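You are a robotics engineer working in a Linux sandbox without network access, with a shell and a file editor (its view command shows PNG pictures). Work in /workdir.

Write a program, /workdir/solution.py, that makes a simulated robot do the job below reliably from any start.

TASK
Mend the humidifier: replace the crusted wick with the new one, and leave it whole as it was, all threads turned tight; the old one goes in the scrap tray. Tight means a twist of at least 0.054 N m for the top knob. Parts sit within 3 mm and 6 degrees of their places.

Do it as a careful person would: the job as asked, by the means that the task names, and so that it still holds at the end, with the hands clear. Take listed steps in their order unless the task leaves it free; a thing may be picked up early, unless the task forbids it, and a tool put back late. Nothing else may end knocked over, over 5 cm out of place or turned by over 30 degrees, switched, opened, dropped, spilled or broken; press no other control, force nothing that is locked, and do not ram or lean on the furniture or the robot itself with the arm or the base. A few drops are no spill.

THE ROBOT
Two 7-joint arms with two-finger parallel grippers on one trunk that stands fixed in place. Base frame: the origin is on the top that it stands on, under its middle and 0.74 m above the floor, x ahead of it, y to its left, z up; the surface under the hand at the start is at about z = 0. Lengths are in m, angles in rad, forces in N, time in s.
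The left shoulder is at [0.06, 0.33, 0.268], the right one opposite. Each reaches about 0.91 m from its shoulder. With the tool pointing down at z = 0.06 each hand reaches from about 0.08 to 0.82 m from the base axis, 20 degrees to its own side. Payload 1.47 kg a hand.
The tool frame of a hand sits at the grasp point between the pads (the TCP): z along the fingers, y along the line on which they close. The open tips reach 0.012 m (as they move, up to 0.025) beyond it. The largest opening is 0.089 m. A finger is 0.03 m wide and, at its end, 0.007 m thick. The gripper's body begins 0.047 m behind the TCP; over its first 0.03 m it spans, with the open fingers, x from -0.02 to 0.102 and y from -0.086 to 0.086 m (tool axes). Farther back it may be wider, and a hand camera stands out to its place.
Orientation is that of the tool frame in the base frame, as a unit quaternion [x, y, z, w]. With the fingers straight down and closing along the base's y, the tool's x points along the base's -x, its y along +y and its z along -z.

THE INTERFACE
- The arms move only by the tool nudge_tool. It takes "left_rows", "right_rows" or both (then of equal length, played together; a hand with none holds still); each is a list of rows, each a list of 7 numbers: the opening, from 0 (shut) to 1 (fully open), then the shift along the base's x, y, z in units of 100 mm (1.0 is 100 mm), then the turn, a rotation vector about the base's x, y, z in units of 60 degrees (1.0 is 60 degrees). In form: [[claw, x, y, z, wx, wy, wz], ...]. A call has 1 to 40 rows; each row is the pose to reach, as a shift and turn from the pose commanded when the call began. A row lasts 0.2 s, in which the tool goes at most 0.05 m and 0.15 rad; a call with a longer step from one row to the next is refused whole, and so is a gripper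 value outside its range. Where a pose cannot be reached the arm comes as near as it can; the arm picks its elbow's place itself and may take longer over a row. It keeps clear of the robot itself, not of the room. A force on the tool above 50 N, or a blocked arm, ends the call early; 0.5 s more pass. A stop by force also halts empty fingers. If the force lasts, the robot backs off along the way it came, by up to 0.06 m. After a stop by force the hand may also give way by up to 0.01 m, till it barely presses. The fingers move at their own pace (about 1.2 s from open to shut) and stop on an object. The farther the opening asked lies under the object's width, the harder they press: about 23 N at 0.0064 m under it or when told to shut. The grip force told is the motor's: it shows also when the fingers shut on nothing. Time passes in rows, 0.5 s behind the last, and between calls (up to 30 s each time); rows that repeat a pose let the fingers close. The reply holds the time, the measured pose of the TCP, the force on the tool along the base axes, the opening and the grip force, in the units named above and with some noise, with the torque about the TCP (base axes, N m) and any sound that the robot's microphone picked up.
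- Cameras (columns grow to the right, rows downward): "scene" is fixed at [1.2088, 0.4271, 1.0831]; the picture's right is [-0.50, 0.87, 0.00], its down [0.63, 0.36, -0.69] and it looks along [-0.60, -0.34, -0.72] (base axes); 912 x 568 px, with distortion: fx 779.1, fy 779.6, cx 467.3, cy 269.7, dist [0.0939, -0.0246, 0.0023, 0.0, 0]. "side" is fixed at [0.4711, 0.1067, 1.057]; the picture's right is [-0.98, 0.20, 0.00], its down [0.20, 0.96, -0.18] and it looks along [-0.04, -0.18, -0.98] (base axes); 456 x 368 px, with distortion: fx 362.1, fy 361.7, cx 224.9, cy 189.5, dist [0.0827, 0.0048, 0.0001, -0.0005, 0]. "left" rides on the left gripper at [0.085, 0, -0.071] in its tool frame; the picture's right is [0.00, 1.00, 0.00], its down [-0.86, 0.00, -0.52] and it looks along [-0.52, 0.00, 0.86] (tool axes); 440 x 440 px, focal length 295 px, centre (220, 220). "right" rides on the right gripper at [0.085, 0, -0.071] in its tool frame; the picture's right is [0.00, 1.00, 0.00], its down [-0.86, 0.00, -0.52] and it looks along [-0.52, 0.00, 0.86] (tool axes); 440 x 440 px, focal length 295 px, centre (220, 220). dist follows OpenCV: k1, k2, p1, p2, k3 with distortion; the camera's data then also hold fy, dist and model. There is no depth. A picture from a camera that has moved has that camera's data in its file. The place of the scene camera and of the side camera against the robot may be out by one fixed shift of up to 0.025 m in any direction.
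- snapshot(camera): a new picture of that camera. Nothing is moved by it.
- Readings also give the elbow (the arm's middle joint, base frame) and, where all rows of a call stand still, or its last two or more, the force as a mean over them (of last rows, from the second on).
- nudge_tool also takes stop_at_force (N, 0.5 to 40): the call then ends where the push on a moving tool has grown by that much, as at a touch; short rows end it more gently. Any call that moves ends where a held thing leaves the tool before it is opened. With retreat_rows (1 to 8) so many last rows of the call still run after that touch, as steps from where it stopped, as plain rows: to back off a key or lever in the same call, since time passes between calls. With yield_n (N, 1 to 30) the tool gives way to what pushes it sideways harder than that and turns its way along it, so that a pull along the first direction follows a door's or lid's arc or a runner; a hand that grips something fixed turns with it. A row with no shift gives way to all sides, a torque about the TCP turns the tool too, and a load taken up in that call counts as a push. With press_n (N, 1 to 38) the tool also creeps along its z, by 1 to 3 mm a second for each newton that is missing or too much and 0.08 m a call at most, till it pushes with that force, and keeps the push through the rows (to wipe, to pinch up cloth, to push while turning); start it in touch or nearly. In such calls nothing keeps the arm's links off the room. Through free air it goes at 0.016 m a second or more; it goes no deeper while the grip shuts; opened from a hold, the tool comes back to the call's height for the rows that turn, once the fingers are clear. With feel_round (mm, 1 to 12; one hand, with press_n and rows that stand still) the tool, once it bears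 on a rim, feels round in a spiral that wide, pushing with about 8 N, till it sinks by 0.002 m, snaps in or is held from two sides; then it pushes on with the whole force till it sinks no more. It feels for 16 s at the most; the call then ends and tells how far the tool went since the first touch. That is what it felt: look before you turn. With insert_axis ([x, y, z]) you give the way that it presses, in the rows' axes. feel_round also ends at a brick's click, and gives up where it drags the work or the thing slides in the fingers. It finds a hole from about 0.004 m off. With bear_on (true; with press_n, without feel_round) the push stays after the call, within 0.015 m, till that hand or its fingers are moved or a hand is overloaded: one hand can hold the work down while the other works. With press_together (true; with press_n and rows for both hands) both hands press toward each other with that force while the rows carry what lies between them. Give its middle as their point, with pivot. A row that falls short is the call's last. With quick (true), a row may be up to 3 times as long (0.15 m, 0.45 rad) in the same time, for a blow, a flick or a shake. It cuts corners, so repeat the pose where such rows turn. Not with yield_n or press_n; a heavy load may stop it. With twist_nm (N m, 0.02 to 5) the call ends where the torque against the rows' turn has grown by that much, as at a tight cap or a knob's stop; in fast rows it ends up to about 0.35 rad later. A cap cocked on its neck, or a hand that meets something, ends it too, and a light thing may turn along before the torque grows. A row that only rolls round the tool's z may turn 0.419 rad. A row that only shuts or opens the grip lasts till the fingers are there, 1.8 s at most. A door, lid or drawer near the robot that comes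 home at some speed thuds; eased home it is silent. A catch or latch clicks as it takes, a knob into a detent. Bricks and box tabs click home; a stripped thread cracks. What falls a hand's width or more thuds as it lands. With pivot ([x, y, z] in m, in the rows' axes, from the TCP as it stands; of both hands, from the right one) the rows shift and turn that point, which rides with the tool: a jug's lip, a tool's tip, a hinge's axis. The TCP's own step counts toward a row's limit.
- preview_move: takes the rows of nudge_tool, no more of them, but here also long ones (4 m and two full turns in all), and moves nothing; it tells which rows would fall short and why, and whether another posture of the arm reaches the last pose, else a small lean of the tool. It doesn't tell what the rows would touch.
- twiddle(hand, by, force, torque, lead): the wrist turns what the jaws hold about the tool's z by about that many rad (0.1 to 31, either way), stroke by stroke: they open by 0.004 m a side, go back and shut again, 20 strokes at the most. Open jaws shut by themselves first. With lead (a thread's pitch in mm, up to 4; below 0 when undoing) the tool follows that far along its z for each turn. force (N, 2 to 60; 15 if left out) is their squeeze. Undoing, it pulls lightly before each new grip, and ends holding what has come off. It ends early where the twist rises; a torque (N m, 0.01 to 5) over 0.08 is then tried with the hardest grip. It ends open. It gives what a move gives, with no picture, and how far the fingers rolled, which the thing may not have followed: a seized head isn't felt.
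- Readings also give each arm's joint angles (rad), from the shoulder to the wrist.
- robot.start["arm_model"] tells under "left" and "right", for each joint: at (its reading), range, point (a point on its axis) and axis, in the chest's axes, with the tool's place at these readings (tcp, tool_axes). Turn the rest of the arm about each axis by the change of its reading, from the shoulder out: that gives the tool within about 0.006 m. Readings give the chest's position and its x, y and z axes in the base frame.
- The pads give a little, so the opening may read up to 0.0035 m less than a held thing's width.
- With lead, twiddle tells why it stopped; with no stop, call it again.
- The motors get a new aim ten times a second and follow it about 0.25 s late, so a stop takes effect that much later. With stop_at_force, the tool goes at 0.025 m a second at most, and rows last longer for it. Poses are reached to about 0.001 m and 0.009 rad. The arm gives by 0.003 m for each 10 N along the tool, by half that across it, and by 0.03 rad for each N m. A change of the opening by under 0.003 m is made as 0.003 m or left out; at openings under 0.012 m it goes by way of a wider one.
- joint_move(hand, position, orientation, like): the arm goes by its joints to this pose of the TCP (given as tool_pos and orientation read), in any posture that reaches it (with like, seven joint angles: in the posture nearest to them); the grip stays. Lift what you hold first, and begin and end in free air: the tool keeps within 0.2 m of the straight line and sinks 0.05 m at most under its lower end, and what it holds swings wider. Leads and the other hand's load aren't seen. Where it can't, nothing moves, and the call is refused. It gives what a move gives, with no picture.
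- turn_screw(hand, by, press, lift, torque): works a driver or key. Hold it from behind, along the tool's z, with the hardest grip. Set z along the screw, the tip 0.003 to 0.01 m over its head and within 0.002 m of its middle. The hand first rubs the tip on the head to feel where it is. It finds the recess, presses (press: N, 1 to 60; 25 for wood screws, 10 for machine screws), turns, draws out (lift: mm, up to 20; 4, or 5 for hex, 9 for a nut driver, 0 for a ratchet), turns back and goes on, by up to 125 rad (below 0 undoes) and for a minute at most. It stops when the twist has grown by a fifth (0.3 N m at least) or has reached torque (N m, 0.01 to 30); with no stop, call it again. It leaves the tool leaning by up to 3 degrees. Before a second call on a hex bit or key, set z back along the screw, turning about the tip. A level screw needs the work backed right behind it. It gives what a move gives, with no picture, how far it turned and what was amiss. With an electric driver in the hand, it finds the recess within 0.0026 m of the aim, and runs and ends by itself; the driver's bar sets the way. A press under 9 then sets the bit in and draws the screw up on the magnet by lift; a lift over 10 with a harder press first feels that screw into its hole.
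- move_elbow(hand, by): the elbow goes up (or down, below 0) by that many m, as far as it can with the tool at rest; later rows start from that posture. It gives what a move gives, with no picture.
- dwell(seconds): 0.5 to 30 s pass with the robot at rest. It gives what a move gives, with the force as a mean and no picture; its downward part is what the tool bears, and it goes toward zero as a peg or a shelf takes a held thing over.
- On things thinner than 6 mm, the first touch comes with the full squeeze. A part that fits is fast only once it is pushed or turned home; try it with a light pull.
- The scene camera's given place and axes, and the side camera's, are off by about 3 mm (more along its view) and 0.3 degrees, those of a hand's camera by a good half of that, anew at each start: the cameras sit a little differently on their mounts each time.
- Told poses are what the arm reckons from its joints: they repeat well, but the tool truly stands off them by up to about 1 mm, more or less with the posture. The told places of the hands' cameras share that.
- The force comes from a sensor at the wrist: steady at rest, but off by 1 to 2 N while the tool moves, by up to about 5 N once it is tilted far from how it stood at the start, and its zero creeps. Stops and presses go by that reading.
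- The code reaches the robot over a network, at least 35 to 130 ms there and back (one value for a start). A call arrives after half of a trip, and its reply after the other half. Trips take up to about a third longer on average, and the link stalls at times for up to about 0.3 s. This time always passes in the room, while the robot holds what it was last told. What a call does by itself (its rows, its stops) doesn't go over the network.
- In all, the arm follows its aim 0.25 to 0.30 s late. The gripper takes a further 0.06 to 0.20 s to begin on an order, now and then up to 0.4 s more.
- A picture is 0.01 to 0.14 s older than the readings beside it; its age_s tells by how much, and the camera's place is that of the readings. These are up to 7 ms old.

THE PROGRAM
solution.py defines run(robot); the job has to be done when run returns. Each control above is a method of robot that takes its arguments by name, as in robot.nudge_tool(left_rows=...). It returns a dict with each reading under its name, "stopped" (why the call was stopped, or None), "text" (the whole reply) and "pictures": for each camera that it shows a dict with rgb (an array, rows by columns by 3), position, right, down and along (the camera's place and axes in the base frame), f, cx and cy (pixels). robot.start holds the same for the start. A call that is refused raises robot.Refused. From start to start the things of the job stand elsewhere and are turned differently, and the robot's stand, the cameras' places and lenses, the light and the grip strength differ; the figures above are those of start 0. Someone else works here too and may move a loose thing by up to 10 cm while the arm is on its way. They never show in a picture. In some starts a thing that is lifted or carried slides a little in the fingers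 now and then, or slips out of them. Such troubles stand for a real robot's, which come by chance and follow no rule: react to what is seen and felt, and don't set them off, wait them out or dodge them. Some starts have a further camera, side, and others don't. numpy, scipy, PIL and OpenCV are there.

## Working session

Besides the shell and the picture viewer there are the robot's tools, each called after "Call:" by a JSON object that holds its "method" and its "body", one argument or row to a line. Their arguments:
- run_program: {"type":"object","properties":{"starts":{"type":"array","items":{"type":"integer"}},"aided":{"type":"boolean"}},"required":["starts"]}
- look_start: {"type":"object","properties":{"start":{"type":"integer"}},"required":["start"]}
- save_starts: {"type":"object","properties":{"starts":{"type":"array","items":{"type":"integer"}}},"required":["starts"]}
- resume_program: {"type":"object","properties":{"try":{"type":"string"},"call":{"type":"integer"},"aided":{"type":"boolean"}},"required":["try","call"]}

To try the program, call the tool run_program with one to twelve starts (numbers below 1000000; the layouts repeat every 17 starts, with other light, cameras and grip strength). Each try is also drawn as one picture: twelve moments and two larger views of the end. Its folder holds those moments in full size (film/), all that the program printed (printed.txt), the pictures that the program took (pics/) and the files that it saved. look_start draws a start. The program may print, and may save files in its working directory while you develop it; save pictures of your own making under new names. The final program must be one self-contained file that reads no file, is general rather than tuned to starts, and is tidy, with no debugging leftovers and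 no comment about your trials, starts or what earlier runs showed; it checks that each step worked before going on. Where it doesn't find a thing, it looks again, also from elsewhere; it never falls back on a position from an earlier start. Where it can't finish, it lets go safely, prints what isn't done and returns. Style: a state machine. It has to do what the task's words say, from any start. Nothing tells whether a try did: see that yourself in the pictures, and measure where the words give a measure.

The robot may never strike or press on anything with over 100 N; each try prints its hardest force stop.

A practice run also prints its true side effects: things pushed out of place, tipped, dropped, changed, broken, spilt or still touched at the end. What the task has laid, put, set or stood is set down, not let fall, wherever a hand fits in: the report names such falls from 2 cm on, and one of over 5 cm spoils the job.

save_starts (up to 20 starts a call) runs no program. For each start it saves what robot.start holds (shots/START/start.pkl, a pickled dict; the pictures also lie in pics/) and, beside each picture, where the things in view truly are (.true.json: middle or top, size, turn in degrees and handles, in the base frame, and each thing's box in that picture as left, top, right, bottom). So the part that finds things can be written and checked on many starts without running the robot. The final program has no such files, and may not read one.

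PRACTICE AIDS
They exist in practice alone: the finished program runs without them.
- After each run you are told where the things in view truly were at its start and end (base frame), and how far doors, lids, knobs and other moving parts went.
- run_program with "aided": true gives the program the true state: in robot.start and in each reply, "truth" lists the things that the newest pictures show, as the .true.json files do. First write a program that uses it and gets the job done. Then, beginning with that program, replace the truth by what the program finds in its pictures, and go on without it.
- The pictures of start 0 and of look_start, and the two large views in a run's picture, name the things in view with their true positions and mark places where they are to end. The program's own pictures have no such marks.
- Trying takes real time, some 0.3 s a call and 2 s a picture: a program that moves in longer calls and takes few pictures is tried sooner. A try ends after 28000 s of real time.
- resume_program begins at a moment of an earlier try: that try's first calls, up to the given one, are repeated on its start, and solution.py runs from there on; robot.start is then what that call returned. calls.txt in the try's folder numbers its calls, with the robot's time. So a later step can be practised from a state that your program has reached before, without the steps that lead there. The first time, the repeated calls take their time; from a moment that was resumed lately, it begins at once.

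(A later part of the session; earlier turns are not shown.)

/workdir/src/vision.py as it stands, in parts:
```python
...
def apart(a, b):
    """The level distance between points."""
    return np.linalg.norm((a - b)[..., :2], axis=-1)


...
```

```bash
cd /workdir; cat src/hand.py; cat src/plan.py; cat exp/t_plan.py
```

```text
# ---------------------------------------------------------------- the hand

CAMERA = Pose([0.085, 0.0, -0.0705], np.array([[0.0, -0.856, -0.517], [1.0, 0.0, 0.0], [0.0, -0.517, 0.856]]))
FULL_OPENING = 0.089
ROW_TURN, ROW_ROLL = 0.14, 0.41


def tool_axes(azimuth, tilt=0.0):
    """Fingers down, leaning by `tilt` toward `azimuth`, with the camera behind them."""
    z = np.sin(tilt) * heading(azimuth) - np.cos(tilt) * UP
    y = heading(azimuth + np.pi / 2)
    return np.column_stack([np.cross(y, z), y, z])


def azimuth_of(tool):
    return np.arctan2(-tool.axes[0, 1], tool.axes[1, 1])


def tilt_of(tool):
    return np.pi - tool.lean


def tip_reach(opening):
    """How far the finger tips reach beyond the TCP: the links swing forward as they shut."""
    return np.sqrt(0.055 ** 2 - (0.0355 - (FULL_OPENING - opening) / 2) ** 2) - 0.030


def finger_mask(picture, opening):
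    """The pixels of a hand camera's picture that the hand itself may cover."""
    mask = np.zeros(picture["rgb"].shape[:2], np.uint8)
    pad, tip = opening / 2, tip_reach(opening)
    links = [[(0.016, pad, tip - 0.003), (0.016, pad + 0.007, tip - 0.003), (0.012, pad + 0.007, tip),
              (0.012, pad, tip), (0.016, pad, tip - 0.045), (0.016, pad + 0.010, tip - 0.045)],
             [(0.016, pad + 0.008, tip - 0.038), (0.016, pad + 0.020, tip - 0.038), (0.010, pad + 0.012, tip - 0.02),
              (0.016, pad + 0.003, tip - 0.05), (0.016, 0.012, -0.06), (0.016, 0.028, -0.06)],
             [(0.008, pad + 0.010, tip - 0.04), (0.008, pad + 0.040, tip - 0.055), (0.008, 0.065, -0.07),
              (0.008, 0.03, -0.07)]]
    for link in links:
        for side in (-1, 1):
            local = CAMERA.to_local(np.array([(sign * x, side * y, z) for x, y, z in link for sign in (-1, 1)]))
            pixels = picture["f"] * local[:, :2] / local[:, 2:] + [picture["cx"], picture["cy"]]
            cv2.fillConvexPoly(mask, cv2.convexHull(np.rint(pixels).astype(np.int32)), 1)
    mask[-18:] = 1
    return cv2.dilate(mask, cv2.getStructuringElement(cv2.MORPH_ELLIPSE, (13, 13))) > 0


@lru_cache(maxsize=None)
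def hand_spheres(opening):
    """The hand as spheres (x, y, z, radius) in the tool frame; the wrist link may stand on any side."""
    pad, tip = opening / 2, tip_reach(opening)
    half = [(x, pad + 0.004, tip - back, 0.007) for x in (-0.008, 0.008) for back in (0.007, 0.02, 0.033)]
    half += [(0, pad + 0.014, tip - 0.045, 0.016), (0, pad / 2 + 0.04, -0.055, 0.024), (0, 0.025, -0.085, 0.038),
             (0.09, 0.01, -0.08, 0.02), (0.065, 0.008, -0.11, 0.022)]
    middle = [(-0.04, 0, -0.1, 0.022), (0, 0, -0.13, 0.052), (0, 0, -0.18, 0.05), (0, 0, -0.23, 0.05)]
    wrist = [(0.076 * np.cos(a), 0.076 * np.sin(a), -0.247, 0.055) for a in np.arange(8) * np.pi / 4]
    return np.array(half + [(x, -y, z, r) for x, y, z, r in half] + middle + wrist)


def placed_spheres(tool, opening):
    spheres = hand_spheres(opening)
    return np.column_stack([tool.to_world(spheres[:, :3]), spheres[:, 3]])


def clearance(spheres, posts):
    """The least gap between spheres (x, y, z, radius) and upright cylinders (x, y, radius, top)."""
    beside = np.maximum(apart(spheres[:, None], posts) - posts[:, 2], 0)
    above = np.maximum(spheres[:, 2, None] - posts[:, 3], 0)
    return (np.hypot(beside, above) - spheres[:, 3, None]).min(initial=1.0)


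class Hand:
    """One arm: its readings, the pose it was last told (`aim`), its camera and its moves."""

    REACH = 0.64

    def __init__(self, robot, side):
        self.robot, self.side = robot, side
        self.sign = 1 if side == "left" else -1
        model = robot.start["arm_model"][side]
        self.shoulder = np.add(robot.start["chest position"], model["point"][1])
        self.roll_sign = np.sign(model["axis"][6][2])
        self.camera, self.mat_tone, self.claw = CAMERA, None, 1.0
        self.note(robot.start)
        self.aim = self.pose

    def note(self, reply):
        self.reply = reply
        self.pose = Pose(self.read("tool_pos"), Rotation.from_quat(self.read("orientation")).as_matrix())
        self.opening = float(self.read("opening"))

    def read(self, name):
        return np.array(self.reply[f"{self.side}_{name}"], float)

    def look(self, picture=None):
        picture = picture or self.robot.snapshot(camera=self.side)["pictures"][self.side]
        view = View(picture, self.pose.then(self.camera), finger_mask(picture, self.opening), self.mat_tone)
        if self.mat_tone is None:
            self.mat_tone = view.mat_tone = mat_tone(view)
        return view

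    def bearing(self, point):
        return np.arctan2(*(point - self.shoulder)[1::-1])

    def swing(self, tool):
        """The hand's azimuth against the arm's bearing; the wrist's range ends near 0 and near a full turn."""
        return self.sign * (azimuth_of(tool) - self.bearing(tool.position)) % (2 * np.pi)

    def azimuth_at(self, point, swing):
        return self.bearing(point) + self.sign * swing

    def spare(self, tool):
        """How much reach (m) the arm has left at this pose, outward or inward."""
        x, y, z = tool.to_local(self.shoulder) + 0.247 * UP
        span = np.hypot(np.hypot(x, y) - 0.076, z)
        return min(self.REACH - span, span - 0.16)

    def line(self, start, end, step):
        """Poses from start to end, one a row, turning the way that keeps the wrist in its range."""
        spin = self.sign * (self.swing(end) - self.swing(start))
        spin += wrap(self.bearing(end.position) - self.bearing(start.position))
        rest, shift = rotvec(turn(-UP * spin) @ end.axes @ start.axes.T), end.position - start.position
        count = int(np.ceil(max(np.linalg.norm(shift) / step, np.linalg.norm(UP * spin + rest) / ROW_TURN, 1)))
        return [Pose(start.position + t * shift, turn(t * spin * UP) @ turn(t * rest) @ start.axes)
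                for t in np.arange(1, count + 1) / count]

    def row(self, shift, rotation):
        return [self.claw, *(10 * shift).tolist(), *(rotation / np.radians(60)).tolist()]

    def rows(self, poses):
        return [self.row(p.position - self.aim.position, rotvec(p.axes @ self.aim.axes.T)) for p in poses]

    def nudge(self, rows, end, **options):
        """Plays the rows; returns why they stopped early, or None."""
        self.note(self.robot.nudge_tool(**{f"{self.side}_rows": rows}, **options))
        stopped = self.reply["stopped"]
        if stopped or "press_n" in options:
            end = end.at_height(self.pose.position[2])
        astray = (np.linalg.norm(end.position - self.pose.position) > 0.003
                  or np.linalg.norm(rotvec(end.axes @ self.pose.axes.T)) > 0.02)
        self.aim = self.pose if astray or (stopped and "twist_nm" in options) else end
        return stopped

    def move(self, *legs, opening=None, **options):
        """Goes along legs of (pose, metres a row); returns why it stopped early, or None."""
        if opening is not None:
            self.claw = min(opening / FULL_OPENING, 1.0)
        poses = []
        for end, step in legs:
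            poses += self.line(poses[-1] if poses else self.aim, end, step)
        while poses:
            turned = [np.linalg.norm(rotvec(p.axes @ self.aim.axes.T)) > 2.8 for p in poses[:40]]
            count = turned.index(True) if any(turned) else len(turned)
            stopped = self.nudge(self.rows(poses[:count]), poses[count - 1], **options)
            if stopped:
                return stopped
            poses = poses[count:]
        return None

    def grip(self, opening):
        self.move((self.aim, 1), opening=opening)

    def roll(self, angle, rise=0.0, per_row=ROW_ROLL, about=None, opening=None, **options):
        """Turns the upright hand anticlockwise from above, about itself or a point; opens first if asked."""
        rows = []
        if opening is not None:
            self.claw = opening / FULL_OPENING
            rows.append(self.row(np.zeros(3), np.zeros(3)))
        about = self.aim.position if about is None else about
        count = int(np.ceil(abs(angle) / per_row)) or 1
        for t in np.arange(1, count + 1) / count:
            end = self.aim.turned(UP * angle * t, about).shifted(UP * rise * t)
            rows.append(self.row(end.position - self.aim.position, UP * angle * t))
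        return self.nudge(rows, end, **options)

    def roll_room(self, way, limit=2.4):
        """The roll (rad, anticlockwise from above) that is left to the wrist in this direction."""
        return way * limit - self.roll_sign * self.read("joint angles")[6]

    def reaches(self, *poses):
        """Asks the robot whether it can go through these poses from here."""
        return "every row is in reach" in self.robot.preview_move(**{f"{self.side}_rows": self.rows(poses)})

    def weight(self):
        """The downward pull (N) on the hand, at rest."""
        self.note(self.robot.dwell(seconds=0.5))
        return -self.read("wrist_force")[2]


# ---------------------------------------------------------------- planning

SWINGS = np.radians([45, 58, 35, 72, 88, 105, 125, 150, 25])
CRUISE = 0.197
SPARE_OPENING = 0.016


def open_for(part):
    return part.width + SPARE_OPENING


def intended_hold(part, degrees):
    """The part's pose in the tool frame when the hand takes it with this lean."""
    axes = tool_axes(0.0, np.radians(degrees))
    corner = np.array([0.011 * degrees / 40 - 0.015, 0, part.grip])
    return Pose(corner - axes @ [0.015, 0, tip_reach(part.width)], axes).inverse()


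def tool_for(hold, place, azimuth):
    """The tool pose, heading along `azimuth`, at which the held part stands upright on `place`."""
    tool = hold.inverse()
    return Pose(place, turn(UP * (azimuth - azimuth_of(tool)))).then(tool)


def post(part, pose):
    """An upright cylinder (x, y, radius, top) round the part."""
    hull = pose.to_world(part.shape.hull())
    middle = (hull.min(0) + hull.max(0)) / 2
    return [*middle[:2], apart(hull, middle).max(), hull[:, 2].max()]


class World:
    """Where everything is believed to be, and where the hand has room to work."""

    def __init__(self, hand, bench, base, tray, wick):
        self.hand, self.bench, self.base, self.tray = hand, bench, base, tray
        self.stack = (OLD_WICK, *MOUNTED)
        self.lying = {NEW_WICK: wick}

    def seat(self, part):
        return self.base.position * [1, 1, 0] + UP * (BOARD_TOP + part.seat)

    def posts(self, *without):
        """Everything that the hand has to keep clear of, but for the things named."""
        posts = [post(part, pose) for part, pose in self.lying.items() if part not in without]
        if BOWL not in without:
            posts += [post(part, Pose(self.seat(part))) for part in (BOWL, *self.stack)]
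            posts.append([*self.base.position[:2], 0.005, BOARD_TOP + ROD_TOP])
        if "tray" not in without:
            corners = self.tray.to_world(lattice([-0.03, 0.03], [-0.02, 0.02]).reshape(-1, 3))
            posts += [[x, y, 0.048, TRAY_RIM] for x, y, _ in corners]
        return np.vstack([np.reshape(posts, (-1, 4)), self.bench.leaflet])

    def stances(self, part, hold, place, posts, first=None, top=CRUISE):
        """Tool poses that have the part on `place` and can lift it to `top`, as (cost, pose), best first."""
        azimuths = ([] if first is None else [first]) + [self.hand.azimuth_at(place, swing) for swing in SWINGS]
        options = []
        for rank, azimuth in enumerate(azimuths):
            tool = tool_for(hold, place, azimuth)
            spare = min(self.hand.spare(tool), self.hand.spare(tool.shifted(UP * (top - place[2]))))
            if spare > 0 and 0.3 < self.hand.swing(tool) < 3:
                gap = clearance(placed_spheres(tool, open_for(part)), posts)
                cost = 0.002 * rank + max(0, 0.025 - gap) + 0.5 * max(0, 0.02 - spare)
                if gap > 0.003:
                    options.append((cost - 0.02 * (azimuth is first), tool))
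        return sorted(options, key=lambda option: option[0])

    def rod_tilts(self, part):
        """The leans with which the part can be taken off or put on the rod, best first."""
        options = {tilt: self.stances(part, intended_hold(part, tilt), self.seat(part), self.posts(BOWL, part))
                   for tilt in part.tilts}
        return sorted((tilt for tilt in options if options[tilt]), key=lambda tilt: options[tilt][0][0] + tilt * 4e-4)

    def needed_room(self, part):
        """The room that the hand will need for the wicks, as spheres."""
        jobs = [(self.seat(OLD_WICK), self.posts(BOWL, part)), (self.tray.position, self.posts("tray", part))]
        if NEW_WICK in self.lying:
            jobs.append((self.lying[NEW_WICK].position, self.posts(NEW_WICK, part)))
        best = [self.stances(OLD_WICK, intended_hold(OLD_WICK, 40), *job)[:1] for job in jobs]
        return np.vstack([np.zeros((0, 4))] + [placed_spheres(tool, open_for(OLD_WICK)) for _, tool in sum(best, [])])

    def free_spot(self, part, holds, posts, room):
        """A place near the humidifier where the part can stand and be handled with each of these holds."""
        radius = part.shape.radius
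        spots, to_edge = self.bench.surface(self.bench.cells[::3, ::3]), self.bench.to_edge[::3, ::3]
        flat = np.abs(self.bench.beyond_board(spots)) > radius + 0.014
        usable = flat & (self.bench.on_board(spots) | (to_edge > radius + 0.03)) & self.bench.open_at(spots)
        spots, to_edge = spots[usable], to_edge[usable]
        gap = (apart(spots[:, None], posts) - posts[:, 2]).min(1) - radius
        cost = apart(spots, self.base.position) + 2 * np.maximum(0, 0.05 - gap) + 2 * np.maximum(0, 0.12 - to_edge)
        order = [i for i in np.argsort(cost) if gap[i] > 0.018]
        for margin, limit in ((0.02, 0.008), (0.008, 0.02), (-1, 1)):
            for spot in spots[order]:
                if clearance(room, np.array([[*spot[:2], radius, spot[2] + part.shape.height]])) < margin:
                    continue
                options = [self.stances(part, hold, spot, posts) for hold in holds]
                if all(options) and max(option[0][0] for option in options) < limit:
                    return spot, options[0][0][1]
        return None

    def parking_spot(self, part, holds):
        """A spot for the held part that leaves room for the parts still to come off."""
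        posts, room = self.posts(part), self.needed_room(part)
        to_come = self.stack if OLD_WICK in self.stack else ()
        for other in (RETAINER, FAN, HOUSING):
            if other is part:
                break
            tilts = self.rod_tilts(other) if other in to_come else []
            found = tilts and self.free_spot(other, [intended_hold(other, tilts[0])], posts, room)
            if found:
                posts = np.vstack([posts, post(other, Pose(found[0]))])
                room = np.vstack([room, placed_spheres(found[1], open_for(other))])
        found = self.free_spot(part, holds, posts, room) or self.free_spot(part, holds, self.posts(part), room[:0])
        if not found:
            raise Stuck(f"there is no room to set the {part.name} down")
        return found[0]

    def knob_spare(self, point):
        """The reach that the arm has left when it turns the knob of a humidifier standing there."""
        place = point * [1, 1, 0] + UP * CRUISE
        return self.hand.spare(tool_for(intended_hold(KNOB, 0), place, 0.0))

    def clear_way(self, goal):
        """The least gap to other things as the humidifier goes straight to the goal."""
        way, posts = np.linspace(self.base.position, goal, 8)[1:], self.posts(BOWL)
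        return (apart(way[:, None], posts) - posts[:, 2]).min() - BOWL.shape.radius

    def work_spot(self):
        """The nearest place on the board where the arm can turn the knob with ease."""
        steps = np.arange(-0.2, 0.2, 0.01)
        spots = (lattice(steps, steps) + self.seat(BOWL)).reshape(-1, 3)
        spots = spots[self.bench.beyond_board(spots) < -BOWL.shape.radius - 0.012]
        options = [(apart(spot, self.base.position) + 3 * max(0, 0.04 - self.clear_way(spot)), tuple(spot))
                   for spot in spots if self.knob_spare(spot) > 0.03 and self.clear_way(spot) > 0.01]
        if not options:
            raise Stuck("the knob is out of reach")
        return np.array(min(options)[1])
from dev import *
import time
exec(''.join(open(f'src/{n}.py').read() for n in ('vision','parts','hand','plan')))
def truths(s):
    T={}
    for f in glob.glob(f'shots/{s}/pics/*.true.json'):
        d=json.load(open(f))
        for t in (d if isinstance(d,list) else d['things']): T[t['name']]=t
    return T
ims=[]
for s in range(17):
    T=truths(s); rb=type('R',(),{'start':pickle.load(open(f'shots/{s}/start.pkl','rb'))})
    hands={1:Hand(rb,'left'),-1:Hand(rb,'right')}; views=[h.look(rb.start['pictures'][h.side]) for h in hands.values()]
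    b=Bench(views); h=hands[b.free_side]; t0=time.process_time()
    w=World(h,b,Pose([*T['humidifier water bowl']['centre'][:2],.009]),search_tray(views,b.board.position,.42),Pose([*T['new wick']['centre'][:2],.009]))
    out='%d spare %.3f'%(s,w.knob_spare(w.base.position)); S=400
    im=np.full((400,400,3),60,np.uint8); im[:]=cv2.resize(np.dstack([(b.to_edge>0)*90+30]*3).astype(np.uint8),(400,400)); im[cv2.resize(b.on_board(b.cells).astype(np.uint8),(400,400))>0]=(70,110,70)
    P=lambda p:(int((p[1]+.5)*S),int(p[0]*S))
    if w.knob_spare(w.base.position)<0.012:
        g=w.work_spot(); cv2.line(im,P(w.base.position),P(g),(0,255,255),2); out+=' shift %.3f'%apart(g,w.base.position); w.base=Pose(g)
    def show(tool,col):
        cv2.line(im,P(tool.position),P(tool.to_world(np.array([.09,0,-.08]))),col,2); return '%d'%np.degrees(h.swing(tool))
    for part in MOUNTED[::-1]:
        tl=w.rod_tilts(part)
        if not tl: out+=' NO '+part.name; w.stack=w.stack[:-1]; continue
        hold=intended_hold(part,tl[0]); st=w.stances(part,hold,w.seat(part),w.posts(BOWL)); w.stack=w.stack[:-1]
        spot=w.parking_spot(part,[hold]); s2=w.stances(part,hold,spot,w.posts(part)); w.lying[part]=Pose(spot)
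        out+=' | %s t%d %d>%s d%.2f'%(part.name[:3],tl[0],np.degrees(h.swing(st[0][1])),show(s2[0][1],(255,0,255)),apart(spot,w.base.position))
    hold=intended_hold(OLD_WICK,40)
    for n,pl,po in (('rod',w.seat(OLD_WICK),w.posts(BOWL)),('tray',w.tray.position,w.posts('tray')),('new',w.lying[NEW_WICK].position,w.posts(NEW_WICK))):
        st=w.stances(OLD_WICK,hold,pl,po); out+=' | %s %s'%(n,show(st[0][1],(0,255,0))+' c%.3f'%st[0][0] if st else 'NONE')
    for x,y,r,t in w.posts(): cv2.circle(im,P((x,y)),int(r*S),(255,255-int(t*900),0),1)
    print(out,'t%.1f'%(time.process_time()-t0)); im=im[::-1,::-1].copy(); cv2.putText(im,str(s),(5,20),0,.7,(0,255,255),2); ims.append(im[60:,20:380])
grid(ims,5,'tmp/a.png')
```

```bash
cd /workdir; sed -i 's/return np.linalg.norm((a - b)\[..., :2\], axis=-1)/return np.linalg.norm(a[..., :2] - b[..., :2], axis=-1)/' src/vision.py; cat exp/dev.py; time python3 exp/t_plan.py; cat exp/lib.py
```

```text
import sys, json, glob, pickle
sys.path[:0]=['/workdir/src','/workdir/exp']
import cv2, numpy as np
np.set_printoptions(precision=3,suppress=True,linewidth=170)
def load(path):
    d=json.load(open(path+'.json')); d['rgb']=cv2.imread(path+'.png')[:,:,::-1].copy(); return d
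def overlay(view,items,box=None,sc=3,flip=False):
    from vision import visible_outline
    allp=[]
    for shape,pose in items:
        p,t=visible_outline(shape,pose,view,gap=4); allp.append(view.project(pose.to_world(p)))
    allp=np.vstack(allp)
    if box is None:
        lo=np.maximum(allp.min(0)-12,0).astype(int); hi=(allp.max(0)+12).astype(int); box=(lo[0],lo[1],hi[0],hi[1])
    im=view.rgb[box[1]:box[3],box[0]:box[2],::-1]
    if sc>20: sc=sc/max(im.shape[:2])
    im=cv2.resize((255*(im/255.)**0.75).astype(np.uint8),None,fx=sc,fy=sc,interpolation=cv2.INTER_CUBIC)
    for q in allp:
        x,y=(q-box[:2]+0.5)*sc-0.5
        cv2.circle(im,(int(round(x*4)),int(round(y*4))),4,(0,0,255),-1,shift=2)
    return im[::-1,::-1].copy() if flip else im
def grid(ims,cols,out):
    H=max(i.shape[0] for i in ims); W=max(i.shape[1] for i in ims)
    ims=[cv2.copyMakeBorder(i,0,H-i.shape[0],0,W-i.shape[1],0) for i in ims]
    while len(ims)%cols: ims.append(np.zeros_like(ims[0]))
    cv2.imwrite(out,np.vstack([np.hstack(ims[i:i+cols]) for i in range(0,len(ims),cols)]))
0 spare 0.140 | kno t0 45>45 d0.17 | def t0 45>45 d0.23 | hou t0 45>45 d0.15 | spa t0 45>35 d0.12 | fan t40 45>58 d0.16 | ret t40 45>45 d0.14 | rod 45 c0.000 | tray 45 c0.000 | new 45 c0.000 t0.7
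1 spare 0.009 shift 0.022 | kno t0 45>45 d0.17 | def t0 45>45 d0.30 | hou t12 45>45 d0.30 | spa t0 45>35 d0.12 | fan t40 45>45 d0.20 | ret t40 45>45 d0.14 | rod 45 c0.000 | tray 45 c0.000 | new 45 c0.002 t0.8
2 spare 0.216 | kno t0 45>45 d0.15 | def t0 45>72 d0.15 | hou t0 45>44 d0.27 | spa t0 45>45 d0.13 | fan t40 45>46 d0.19 | ret t40 45>58 d0.12 | rod 45 c0.000 | tray 72 c0.006 | new 45 c0.000 t0.6
3 spare 0.089 | kno t0 45>45 d0.18 | def t0 45>45 d0.24 | hou t0 45>45 d0.22 | spa t0 45>58 d0.22 | fan t40 45>45 d0.13 | ret t40 45>58 d0.15 | rod 45 c0.000 | tray 45 c0.000 | new 45 c0.000 t1.0
4 spare -0.013 shift 0.050 | kno t0 45>45 d0.19 | def t0 45>45 d0.32 | hou t12 45>45 d0.15 | spa t0 45>45 d0.12 | fan t40 45>35 d0.27 | ret t40 45>45 d0.13 | rod 45 c0.000 | tray 45 c0.000 | new 45 c0.000 t1.1
5 spare -0.050 shift 0.092 | kno t0 45>45 d0.15 | def t0 45>45 d0.26 | hou t12 45>45 d0.34 | spa t0 45>35 d0.11 | fan t40 45>45 d0.14 | ret t40 45>45 d0.14 | rod 35 c0.004 | tray 45 c0.000 | new 45 c0.000 t1.7
6 spare 0.165 | kno t0 45>45 d0.14 | def t0 45>44 d0.25 | hou t0 45>45 d0.21 | spa t0 45>58 d0.12 | fan t40 45>45 d0.12 | ret t40 45>45 d0.14 | rod 45 c0.000 | tray 88 c0.008 | new 35 c0.007 t0.4
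7 spare 0.113 | kno t0 45>58 d0.14 | def t0 45>45 d0.28 | hou t0 45>45 d0.15 | spa t0 45>58 d0.13 | fan t40 45>45 d0.22 | ret t40 45>58 d0.15 | rod 45 c0.000 | tray 45 c0.000 | new 45 c0.000 t0.8
8 spare 0.030 | kno t0 45>45 d0.18 | def t0 45>45 d0.34 | hou t12 45>45 d0.32 | spa t0 45>45 d0.16 | fan t40 45>45 d0.13 | ret t40 45>45 d0.14 | rod 45 c0.000 | tray 45 c0.000 | new 45 c0.000 t0.8
9 spare 0.089 | kno t0 45>45 d0.15 | def t0 45>45 d0.23 | hou t0 45>45 d0.33 | spa t0 45>45 d0.11 | fan t40 45>58 d0.13 | ret t40 45>45 d0.14 | rod 45 c0.000 | tray 35 c0.004 | new 72 c0.018 t0.3
10 spare 0.208 | kno t0 45>58 d0.15 | def t0 45>45 d0.16 | hou t0 45>45 d0.25 | spa t0 45>45 d0.11 | fan t40 45>45 d0.12 | ret t40 45>46 d0.16 | rod 45 c0.000 | tray 72 c0.006 | new 45 c0.000 t0.4
11 spare -0.025 shift 0.058 | kno t0 45>45 d0.13 | def t0 45>45 d0.26 | hou t12 45>45 d0.38 | spa t0 45>35 d0.12 | fan t40 45>35 d0.22 | ret t40 45>45 d0.14 | rod 45 c0.000 | tray 45 c0.000 | new 45 c0.000 t0.9
12 spare 0.010 shift 0.030 | kno t0 45>45 d0.22 | def t0 45>45 d0.31 | hou t12 45>45 d0.32 | spa t0 45>35 d0.13 | fan t40 45>35 d0.26 | ret t40 45>58 d0.12 | rod 45 c0.000 | tray 45 c0.000 | new 45 c0.000 t1.3
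13 spare 0.107 | kno t0 45>45 d0.18 | def t0 45>45 d0.20 | hou t0 45>45 d0.33 | spa t0 45>45 d0.17 | fan t40 45>45 d0.20 | ret t40 45>45 d0.16 | rod 72 c0.006 | tray 45 c0.001 | new 45 c0.000 t1.4
14 spare 0.109 | kno t0 45>35 d0.18 | def t0 45>58 d0.18 | hou t0 45>45 d0.30 | spa t0 45>45 d0.12 | fan t40 45>45 d0.24 | ret t40 45>45 d0.14 | rod 58 c0.002 | tray 45 c0.000 | new 45 c0.004 t1.0
15 spare -0.011 shift 0.045 | kno t0 45>58 d0.16 | def t0 45>45 d0.22 | hou t12 45>45 d0.32 | spa t0 45>45 d0.26 | fan t40 45>35 d0.29 | ret t40 45>45 d0.15 | rod 35 c0.007 | tray 45 c0.000 | new 45 c0.000 t1.9
16 spare 0.093 | kno t0 45>35 d0.19 | def t0 45>45 d0.27 | hou t0 45>45 d0.24 | spa t0 45>58 d0.11 | fan t40 45>45 d0.17 | ret t40 45>45 d0.15 | rod 45 c0.000 | tray 45 c0.000 | new 45 c0.001 t1.1
import numpy as np, cv2, json, pickle
from scipy.spatial.transform import Rotation as Rot
np.set_printoptions(precision=4, suppress=True, linewidth=160)
D = np.radians
def tool_rot(az, tilt=0.0):
    z = np.array([np.sin(tilt)*np.cos(az), np.sin(tilt)*np.sin(az), -np.cos(tilt)])
    y = np.array([-np.sin(az), np.cos(az), 0.0])
    return np.column_stack([np.cross(y, z), y, z])
class Arm:
    def __init__(s, robot, side):
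        s.r, s.side = robot, side
        s.take(robot.start); s.sync()
        s.claw = 1.0 if s.last[side+'_grip_force'] < 3 else 0.0
        if s.claw: s.claw = min(1.0, s.opening/0.0888)
    def take(s, rep):
        s.last = rep
        s.p = np.array(rep[s.side+'_tool_pos']); s.R = Rot.from_quat(rep[s.side+'_orientation']).as_matrix()
        s.opening = rep[s.side+'_opening']
        return rep
    def sync(s):
        s.cp, s.cR = s.p.copy(), s.R.copy()
    def rows(s, p, R, step, astep=0.14):
        d = np.array(p)-s.cp; w = Rot.from_matrix(R@s.cR.T).as_rotvec()
        n = int(max(1, np.ceil(np.linalg.norm(d)/step), np.ceil(np.linalg.norm(w)/astep)))
        return n, d, w
    def move(s, p=None, R=None, op=None, step=0.04, hold=0, **kw):
        p = s.cp if p is None else np.array(p, float); R = s.cR if R is None else R
        if op is not None: s.claw = float(np.clip(op/0.089, 0, 1))
        n, d, w = s.rows(p, R, step)
        if n+hold > 40:
            s.move(s.cp+d/2, Rot.from_rotvec(w/2).as_matrix()@s.cR, step=step, **kw)
            if s.last['stopped']: return s.last
            return s.move(p, R, step=step, hold=hold, **kw)
        rows = [[s.claw, *(d*10*k/n).tolist(), *(w/(np.pi/3)*k/n).tolist()] for k in range(1, n+1)]
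        rows += [rows[-1]]*hold
        rep = s.take(s.r.nudge_tool(**{s.side+'_rows': rows}, **kw))
        if rep['stopped'] or any(k in kw for k in ('press_n','yield_n')):
            s.sync()
        else: s.cp, s.cR = p.copy(), R.copy()
        if rep['stopped']: print('STOPPED', rep['stopped'][:60])
        return rep
    def grip(s, op):
        return s.move(op=op)
    def show(s, tag=''):
        l = s.last; k = s.side
        print(tag, 't', l['time_s'], 'p', s.p, 'err', (s.p-s.cp)*1000, 'F', l[k+'_wrist_force'], 'T', l[k+'_wrist_torque'], 'op', s.opening, l[k+'_grip_force'], 'q', l[k+'_joint angles'])
def truth(rep, names=None):
    T = {t['name']: t for t in rep.get('truth', [])}
    for n, t in T.items():
        if names and any(x in n for x in names): print('   ', n, t.get('centre'), t['size'], t['yaw'], t.get('tilt'), t.get('foot_top_z'))
    return T
CAM_P = np.array([0.085,0,-0.071]); CAM_A = np.array([-0.5145,0,0.8575])
def look(arm, target, az, elev, dist):
    """hand camera looks at target, heading az, elev below the horizon"""
    R = tool_rot(az, np.pi/2-elev-np.arctan2(0.5145,0.8575))
    return np.array(target)-R@CAM_A*dist-R@CAM_P, R
def park(L, xy, z, R=None, op=0.05):
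    L.move([xy[0],xy[1],L.cp[2]], R, step=0.04)
    L.move([xy[0],xy[1],z+0.006], step=0.04)
    L.move([xy[0],xy[1],z-0.006], step=0.002, stop_at_force=2.5); L.show('down')
    L.move(op=op)
def tipz(w): return 0.012+np.sqrt(0.055**2-(0.0355-(0.0889-w)/2)**2)-0.042
def grasp(xy, zlow, w, az, tilt, fwd=0.003):
    R = tool_rot(az, tilt)
    K = np.array([xy[0]-fwd*np.cos(az), xy[1]-fwd*np.sin(az), zlow])
    return K-R@np.array([0.015,0,tipz(w)]), R
def preview(A, poses):
    rows=[[A.claw,*((np.array(p)-A.cp)*10).tolist(),*(Rot.from_matrix(R@A.cR.T).as_rotvec()/(np.pi/3)).tolist()] for p,R in poses]
    rep=A.r.preview_move(**{A.side+'_rows':rows}); return rep
def snap(robot, cam='left', names=None):
    rep=robot.snapshot(camera=cam); truth(rep,names); return rep
def roll(L, ang, dz=0.0, per=0.41, **kw):
    n=int(np.ceil(abs(ang)/per))
    rows=[[L.claw,0,0,dz*10*k/n,0,0,ang/(np.pi/3)*k/n] for k in range(1,n+1)]
    rep=L.take(L.r.nudge_tool(**{L.side+'_rows':rows},**kw))
    if rep['stopped']: print('STOP',rep['stopped'][:70])
    L.sync(); return rep
def brief(L,tag):
    l=L.last;k=L.side
    print(tag,l['time_s'],np.round(L.p*1000,1),l[k+'_wrist_force'],l[k+'_wrist_torque'],L.opening,'q1',l[k+'_joint angles'][0],'q7',l[k+'_joint angles'][6])
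def kb(robot):
    T=truth(robot.snapshot(camera='left')); b=T['humidifier water bowl']; k=T['top knob']
    print('   bowl',b['centre'][:2],b['yaw'],'knob',k['foot_top_z'],k['yaw'],'rel',(k['yaw']-b['yaw'])%360); return b,k
def jroll(L,ang,dz=0):
    q=list(L.last[L.side+'_joint angles']); q[6]+=ang
    Rn=Rot.from_rotvec([0,0,ang]).as_matrix()@L.R
    rep=L.take(L.r.joint_move(hand=L.side,position=(L.p+[0,0,dz]).tolist(),orientation=Rot.from_matrix(Rn).as_quat().tolist(),like=q)); L.sync()
    if rep['stopped']: print('STOP',rep['stopped'][:70])
real	0m19.765s
user	0m19.192s
sys	0m0.688s
```

View /workdir/tmp/a.png

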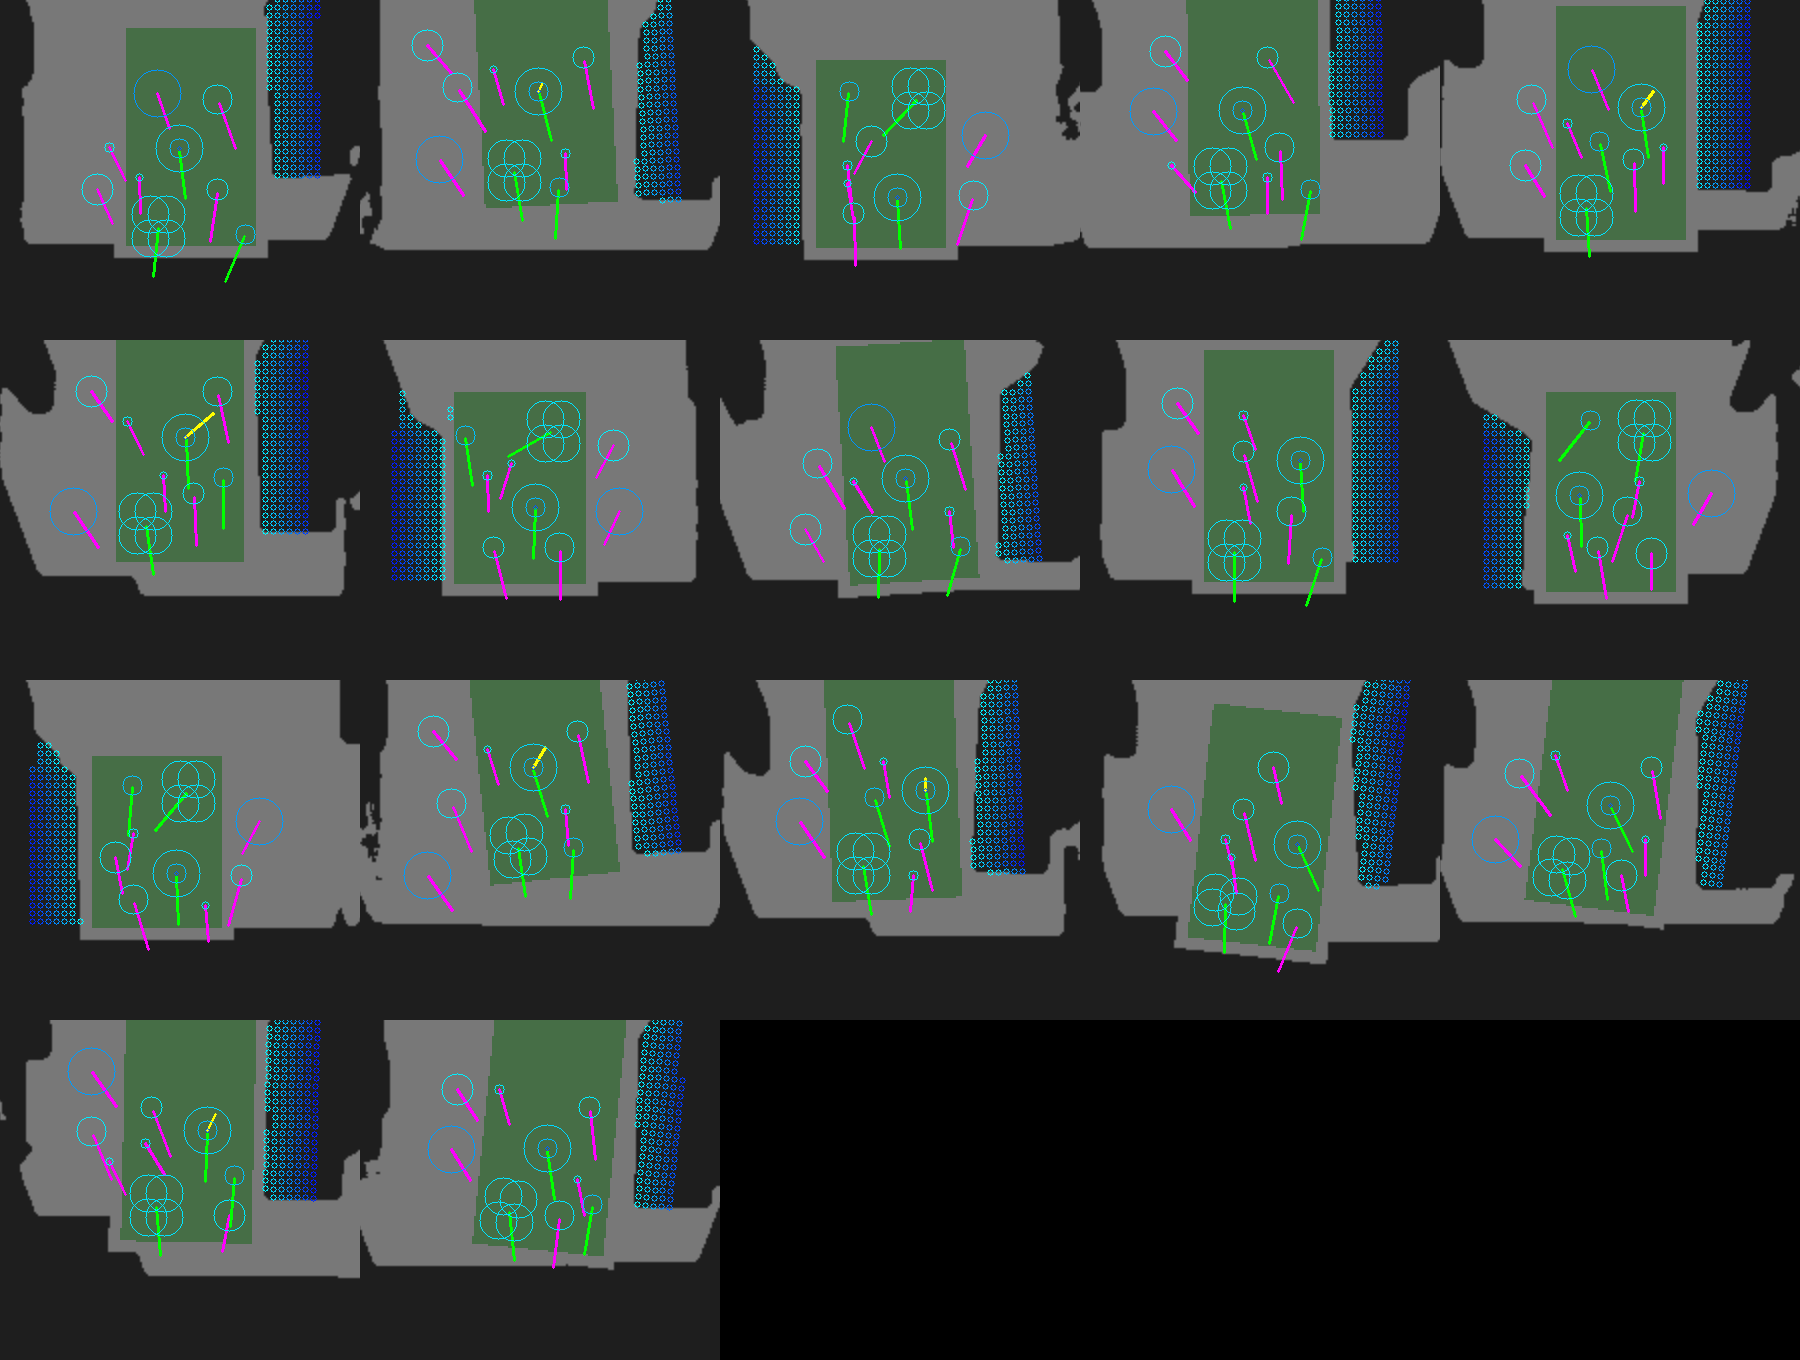

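View /workdir/start0/pics/000_scene.png

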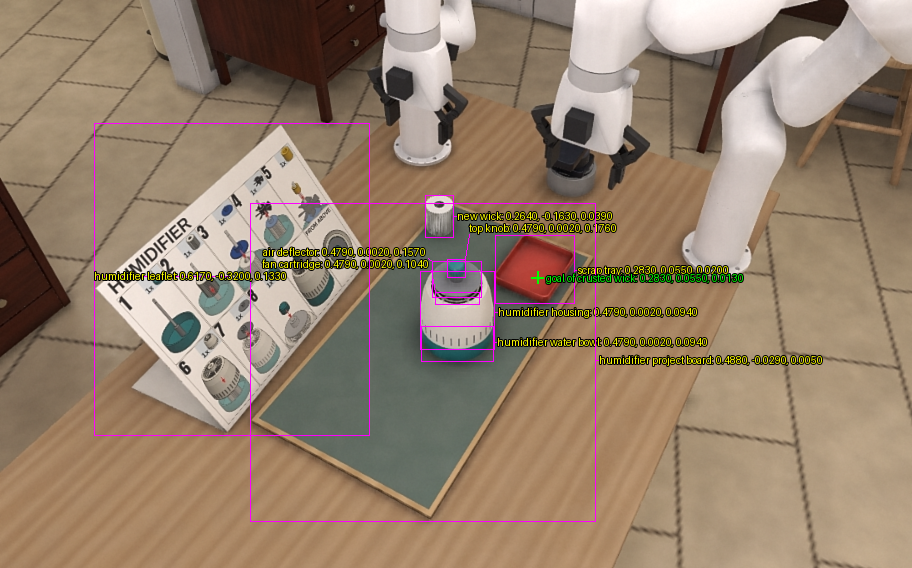

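```bash
cd /workdir; for f in c2 e4 e5 e6 e7 e8; do echo "## $f"; cat exp/$f.py; done; grep -l feel_round exp/*.py; ls runs runs/009_start0
```

```text
## c2
src=open('exp/m3.py').read().split("keys=list(P0)")[0]; exec(src)
p,m,o,e=pickle.load(open('tmp/fit.pkl','rb'))
def lc(rgb):
    r=np.log(np.array(rgb,float)+6); return np.array([r[...,0]-r[...,1],r[...,2]-r[...,1],r.mean(-1)]).T
rng=np.random.default_rng(0)
R=turn([0,0,np.pi]); g=np.stack(np.meshgrid(np.linspace(-.28,.28,40),np.linspace(-.15,.15,24),[0]),-1).reshape(-1,3)+[.488,-.029,.009]
out={}
for v,(f,_,it) in zip(views,obs):
    v.set_mount(m); px=v.project(g); ok=v.shows(px)&((g-v.position)@v.axes[:,2]>0.02); c=lc(v.sample(v.smooth,px[ok])); c=c[(np.abs(c[:,0]+.11)<.06)&(np.abs(c[:,1]+.08)<.06)]
    if len(c)<5: continue
    mat=np.median(c,0); out.setdefault('mat',[]).append(np.r_[mat,c.std(0)])
    for names,k,_ in it:
        full=Shape(build(names,p),blk(names))
        for n in names:
            sh=Shape([up(q,SEAT[n] if len(names)>1 else 0) for q in prof(n,p)])
            P=np.array(sh.profiles[0]); pts=[]
            for i in range(600):
                j=rng.integers(len(P)); t=rng.random(); r,z=P[j]*t+P[j-1]*(1-t); a=rng.random()*7; pts.append([r*np.cos(a),r*np.sin(a),z])
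            pts=np.array(pts); pts=pts[full.in_sight(pts,v.position-o[k],full.cover)]+o[k]; px=v.project(pts); ok=v.shows(px)
            if ok.sum()>15:
                c=lc(v.sample(v.smooth,px[ok]))-mat; out.setdefault(n+('' if len(names)>1 else '*'),[]).append(np.r_[np.median(c,0),1.48*np.median(np.abs(c-np.median(c,0)),0)])
for n,a in out.items():
    a=np.array(a); print(n,len(a),'med',np.median(a,0).round(2),'min',a.min(0)[:3].round(2),'max',a.max(0)[:3].round(2))
## e4
def run(robot):
    L, R = Arm(robot,'left'), Arm(robot,'right')
    c = np.array([0.4797,0.0021]); az=D(-15); T=D(40)
    L.move([0.42,0.05,0.24],tool_rot(az,D(20)))
    L.move([*c,0.22],tool_rot(0),op=0.04); L.show()
    rep=L.take(robot.move_elbow(hand='left',by=0.3)); L.sync(); L.show('elbow'); print(rep['left_elbow'])
    for a in (-60,-30,-15,20,90):
        for xy in ((0.283,0.055),(0.264,-0.163),(0.45,0.3)):
            rep=preview(L,[([*xy,0.2],tool_rot(D(a),T)),([*xy,0.07],tool_rot(D(a),T))]); print(a,xy,rep['text'][:330], list(rep.keys()) if a==-60 else '')
    L.move([*c,0.22],tool_rot(0))
    L.move([*c,0.1435],step=0.02); snap(robot); L.grip(0); L.show('spacer'); snap(robot)
    L.move([*c,0.215],step=0.02); snap(robot,names=['spacer'])
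    L.move([0.60,-0.04,0.215]); park(L,[0.61,-0.05],0.009+0.0275,op=0.04)
    L.move(L.cp+[0,0,0.04]); snap(robot,names=['spacer']); L.move(L.cp+[0,0,0.16])
    for name,zlow,w,z0,spot,fwd in (('fan',0.104,0.03,0.092,(0.50,0.2),0.003),('retainer',0.081,0.02,0.077,(0.5,0.32),0.003),('crusted',0.055,0.054,0.017,(0.47,0.26),0.006)):
        p,Rm=grasp(c,zlow,w,az,T,fwd)
        L.move([p[0]-0.03,p[1]+0.008,0.22],Rm,op=w+0.016); L.show(name)
        L.move([p[0]-0.03,p[1]+0.008,p[2]+0.035]); snap(robot)
        L.move(p,step=0.015); L.show(); snap(robot); L.grip(0); L.show('grip'); snap(robot,names=[name,'bowl'])
        L.move(p+[0,0,0.184-z0],step=0.02); L.show(); snap(robot,names=[name,'bowl'])
        if name=='crusted': break
        park(L,np.array(spot)+p[:2]-c,p[2]-z0,op=w+0.016)
        L.move(L.cp+[-0.02,0.005,0.04]); snap(robot,names=[name]); L.move(L.cp+[0,0,0.16])
    L.move(L.cp+[-0.03,0.008,0.0]); snap(robot); snap(robot,'scene')
## e5
def settle(L,p,tol=0.00015,n=5):
    L.move(p)
    out=[]
    for k in range(n):
        e=np.array(p)-L.p; out.append(np.round(e*1000,1).tolist())
        if np.abs(e[:2]).max()<=tol: break
        L.move(L.cp+e*[1,1,0])
    print('settle',out)
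def run(robot):
    L = Arm(robot,'left')
    L.cR=tool_rot(D(-15),D(40))
    p0=np.array([0.4721,0.0039,0.2166])
    for dx,dy in ((0,0),(0.6,0),(1.2,0),(-1.2,0),(0,1.2),(0,-1.8),(1.8,0),(-2.5,0),(0,3)):
        p=p0+[dx/1000,dy/1000,0]
        settle(L,p)
        rep=L.move(L.cp+[0,0,-0.016],step=0.002,stop_at_force=3.0); print(dx,dy,'dz',(L.p-p)*1000, rep['left_wrist_force'],rep['time_s'])
        snap(robot,names=['bowl','retainer'])
        L.cR=tool_rot(D(-15),D(40))
        L.move([L.cp[0],L.cp[1],p0[2]])
## e6
def roll(L, ang, dz=0.0, per=0.41, **kw):
    n=int(np.ceil(abs(ang)/per))
    rows=[[L.claw,0,0,dz*10*k/n,0,0,ang/(np.pi/3)*k/n] for k in range(1,n+1)]
    rep=L.take(L.r.nudge_tool(left_rows=rows,**kw))
    if rep['stopped']: print('STOP',rep['stopped'])
    L.sync(); return rep
def run(robot):
    L = Arm(robot,'left')
    roll(L,-0.6)
    L.move([0.4797,0.0022,0.212]); L.show()
    L.move([0.4797,0.0022,0.197],step=0.002,stop_at_force=3); L.show('touch'); snap(robot,names=['knob','bowl'])
    for k in range(9):
        L.claw=0
        z0=L.p[2]
        rep=roll(L,-4.8,dz=-0.00095,twist_nm=0.04,**({'press_n':3} if k==0 else {})); L.show('turn%d'%k)
        if k in (0,1,3) or rep['stopped']: snap(robot,names=['knob','bowl'])
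        if rep['stopped']: break
        L.grip(0.036); L.show('open'); roll(L,4.8); L.show('back'); L.move([0.4797,0.0022,L.cp[2]],op=0); L.show('shut')
    print(rep['text'])
    rep=robot.dwell(seconds=1); print(rep['text'])
## e7
def run(robot):
    L = Arm(robot,'left'); L.claw=0
    try:
        jroll(L,-4.0,-0.0008); brief(L,'jturn')
    except robot.Refused as e:
        print('refused',e); roll(L,-4.0,dz=-0.0008)
    b,k=kb(robot)
    for kw in ({'per':0.2},{'press_n':5},{'yield_n':1.5}):
        L.grip(0.036); roll(L,2.4-L.last['left_joint angles'][6]); 
        L.move([*b['centre'][:2],k['foot_top_z'][0]+0.0265],tool_rot(np.arctan2(-L.R[0,1], L.R[1,1])),op=0); brief(L,'shut')
        roll(L,-4.6,dz=-0.0009,**kw); brief(L,str(kw)); b,k=kb(robot)
    for j in range(3):
        L.grip(0.036); roll(L,2.4-L.last['left_joint angles'][6]); 
        L.move([*b['centre'][:2],k['foot_top_z'][0]+0.0265],tool_rot(np.arctan2(-L.R[0,1], L.R[1,1])),op=0); brief(L,'shut')
        for i in range(9):
            roll(L,-0.5,dz=-0.0001,per=0.25); brief(L,'step')
            if abs(L.last['left_wrist_torque'][2])>0.035: kb(robot); return
        b,k=kb(robot)
## e8
def tq(L,n=6):
    v=[L.take(L.r.dwell(seconds=0.5))['left_wrist_torque'][2] for _ in range(n)]
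    return v
def run(robot):
    L = Arm(robot,'left'); L.claw=0
    print(tq(L,4))
    for i in range(9):
        rep=roll(L,-0.2,per=0.1,press_n=12,bear_on=True); brief(L,'step'); print('   ',tq(L,2), [l for l in rep['text'].split('\n') if 'sound' in l or 'hear' in l or 'crack' in l]); kb(robot)
runs:
002_start0
003_start0
004_start0
005_start0
006_start0
007_start0
008_start0
009_start0
010_start0

runs/009_start0:
calls.txt
film
film.png
pics
printed.txt
solution.py
```

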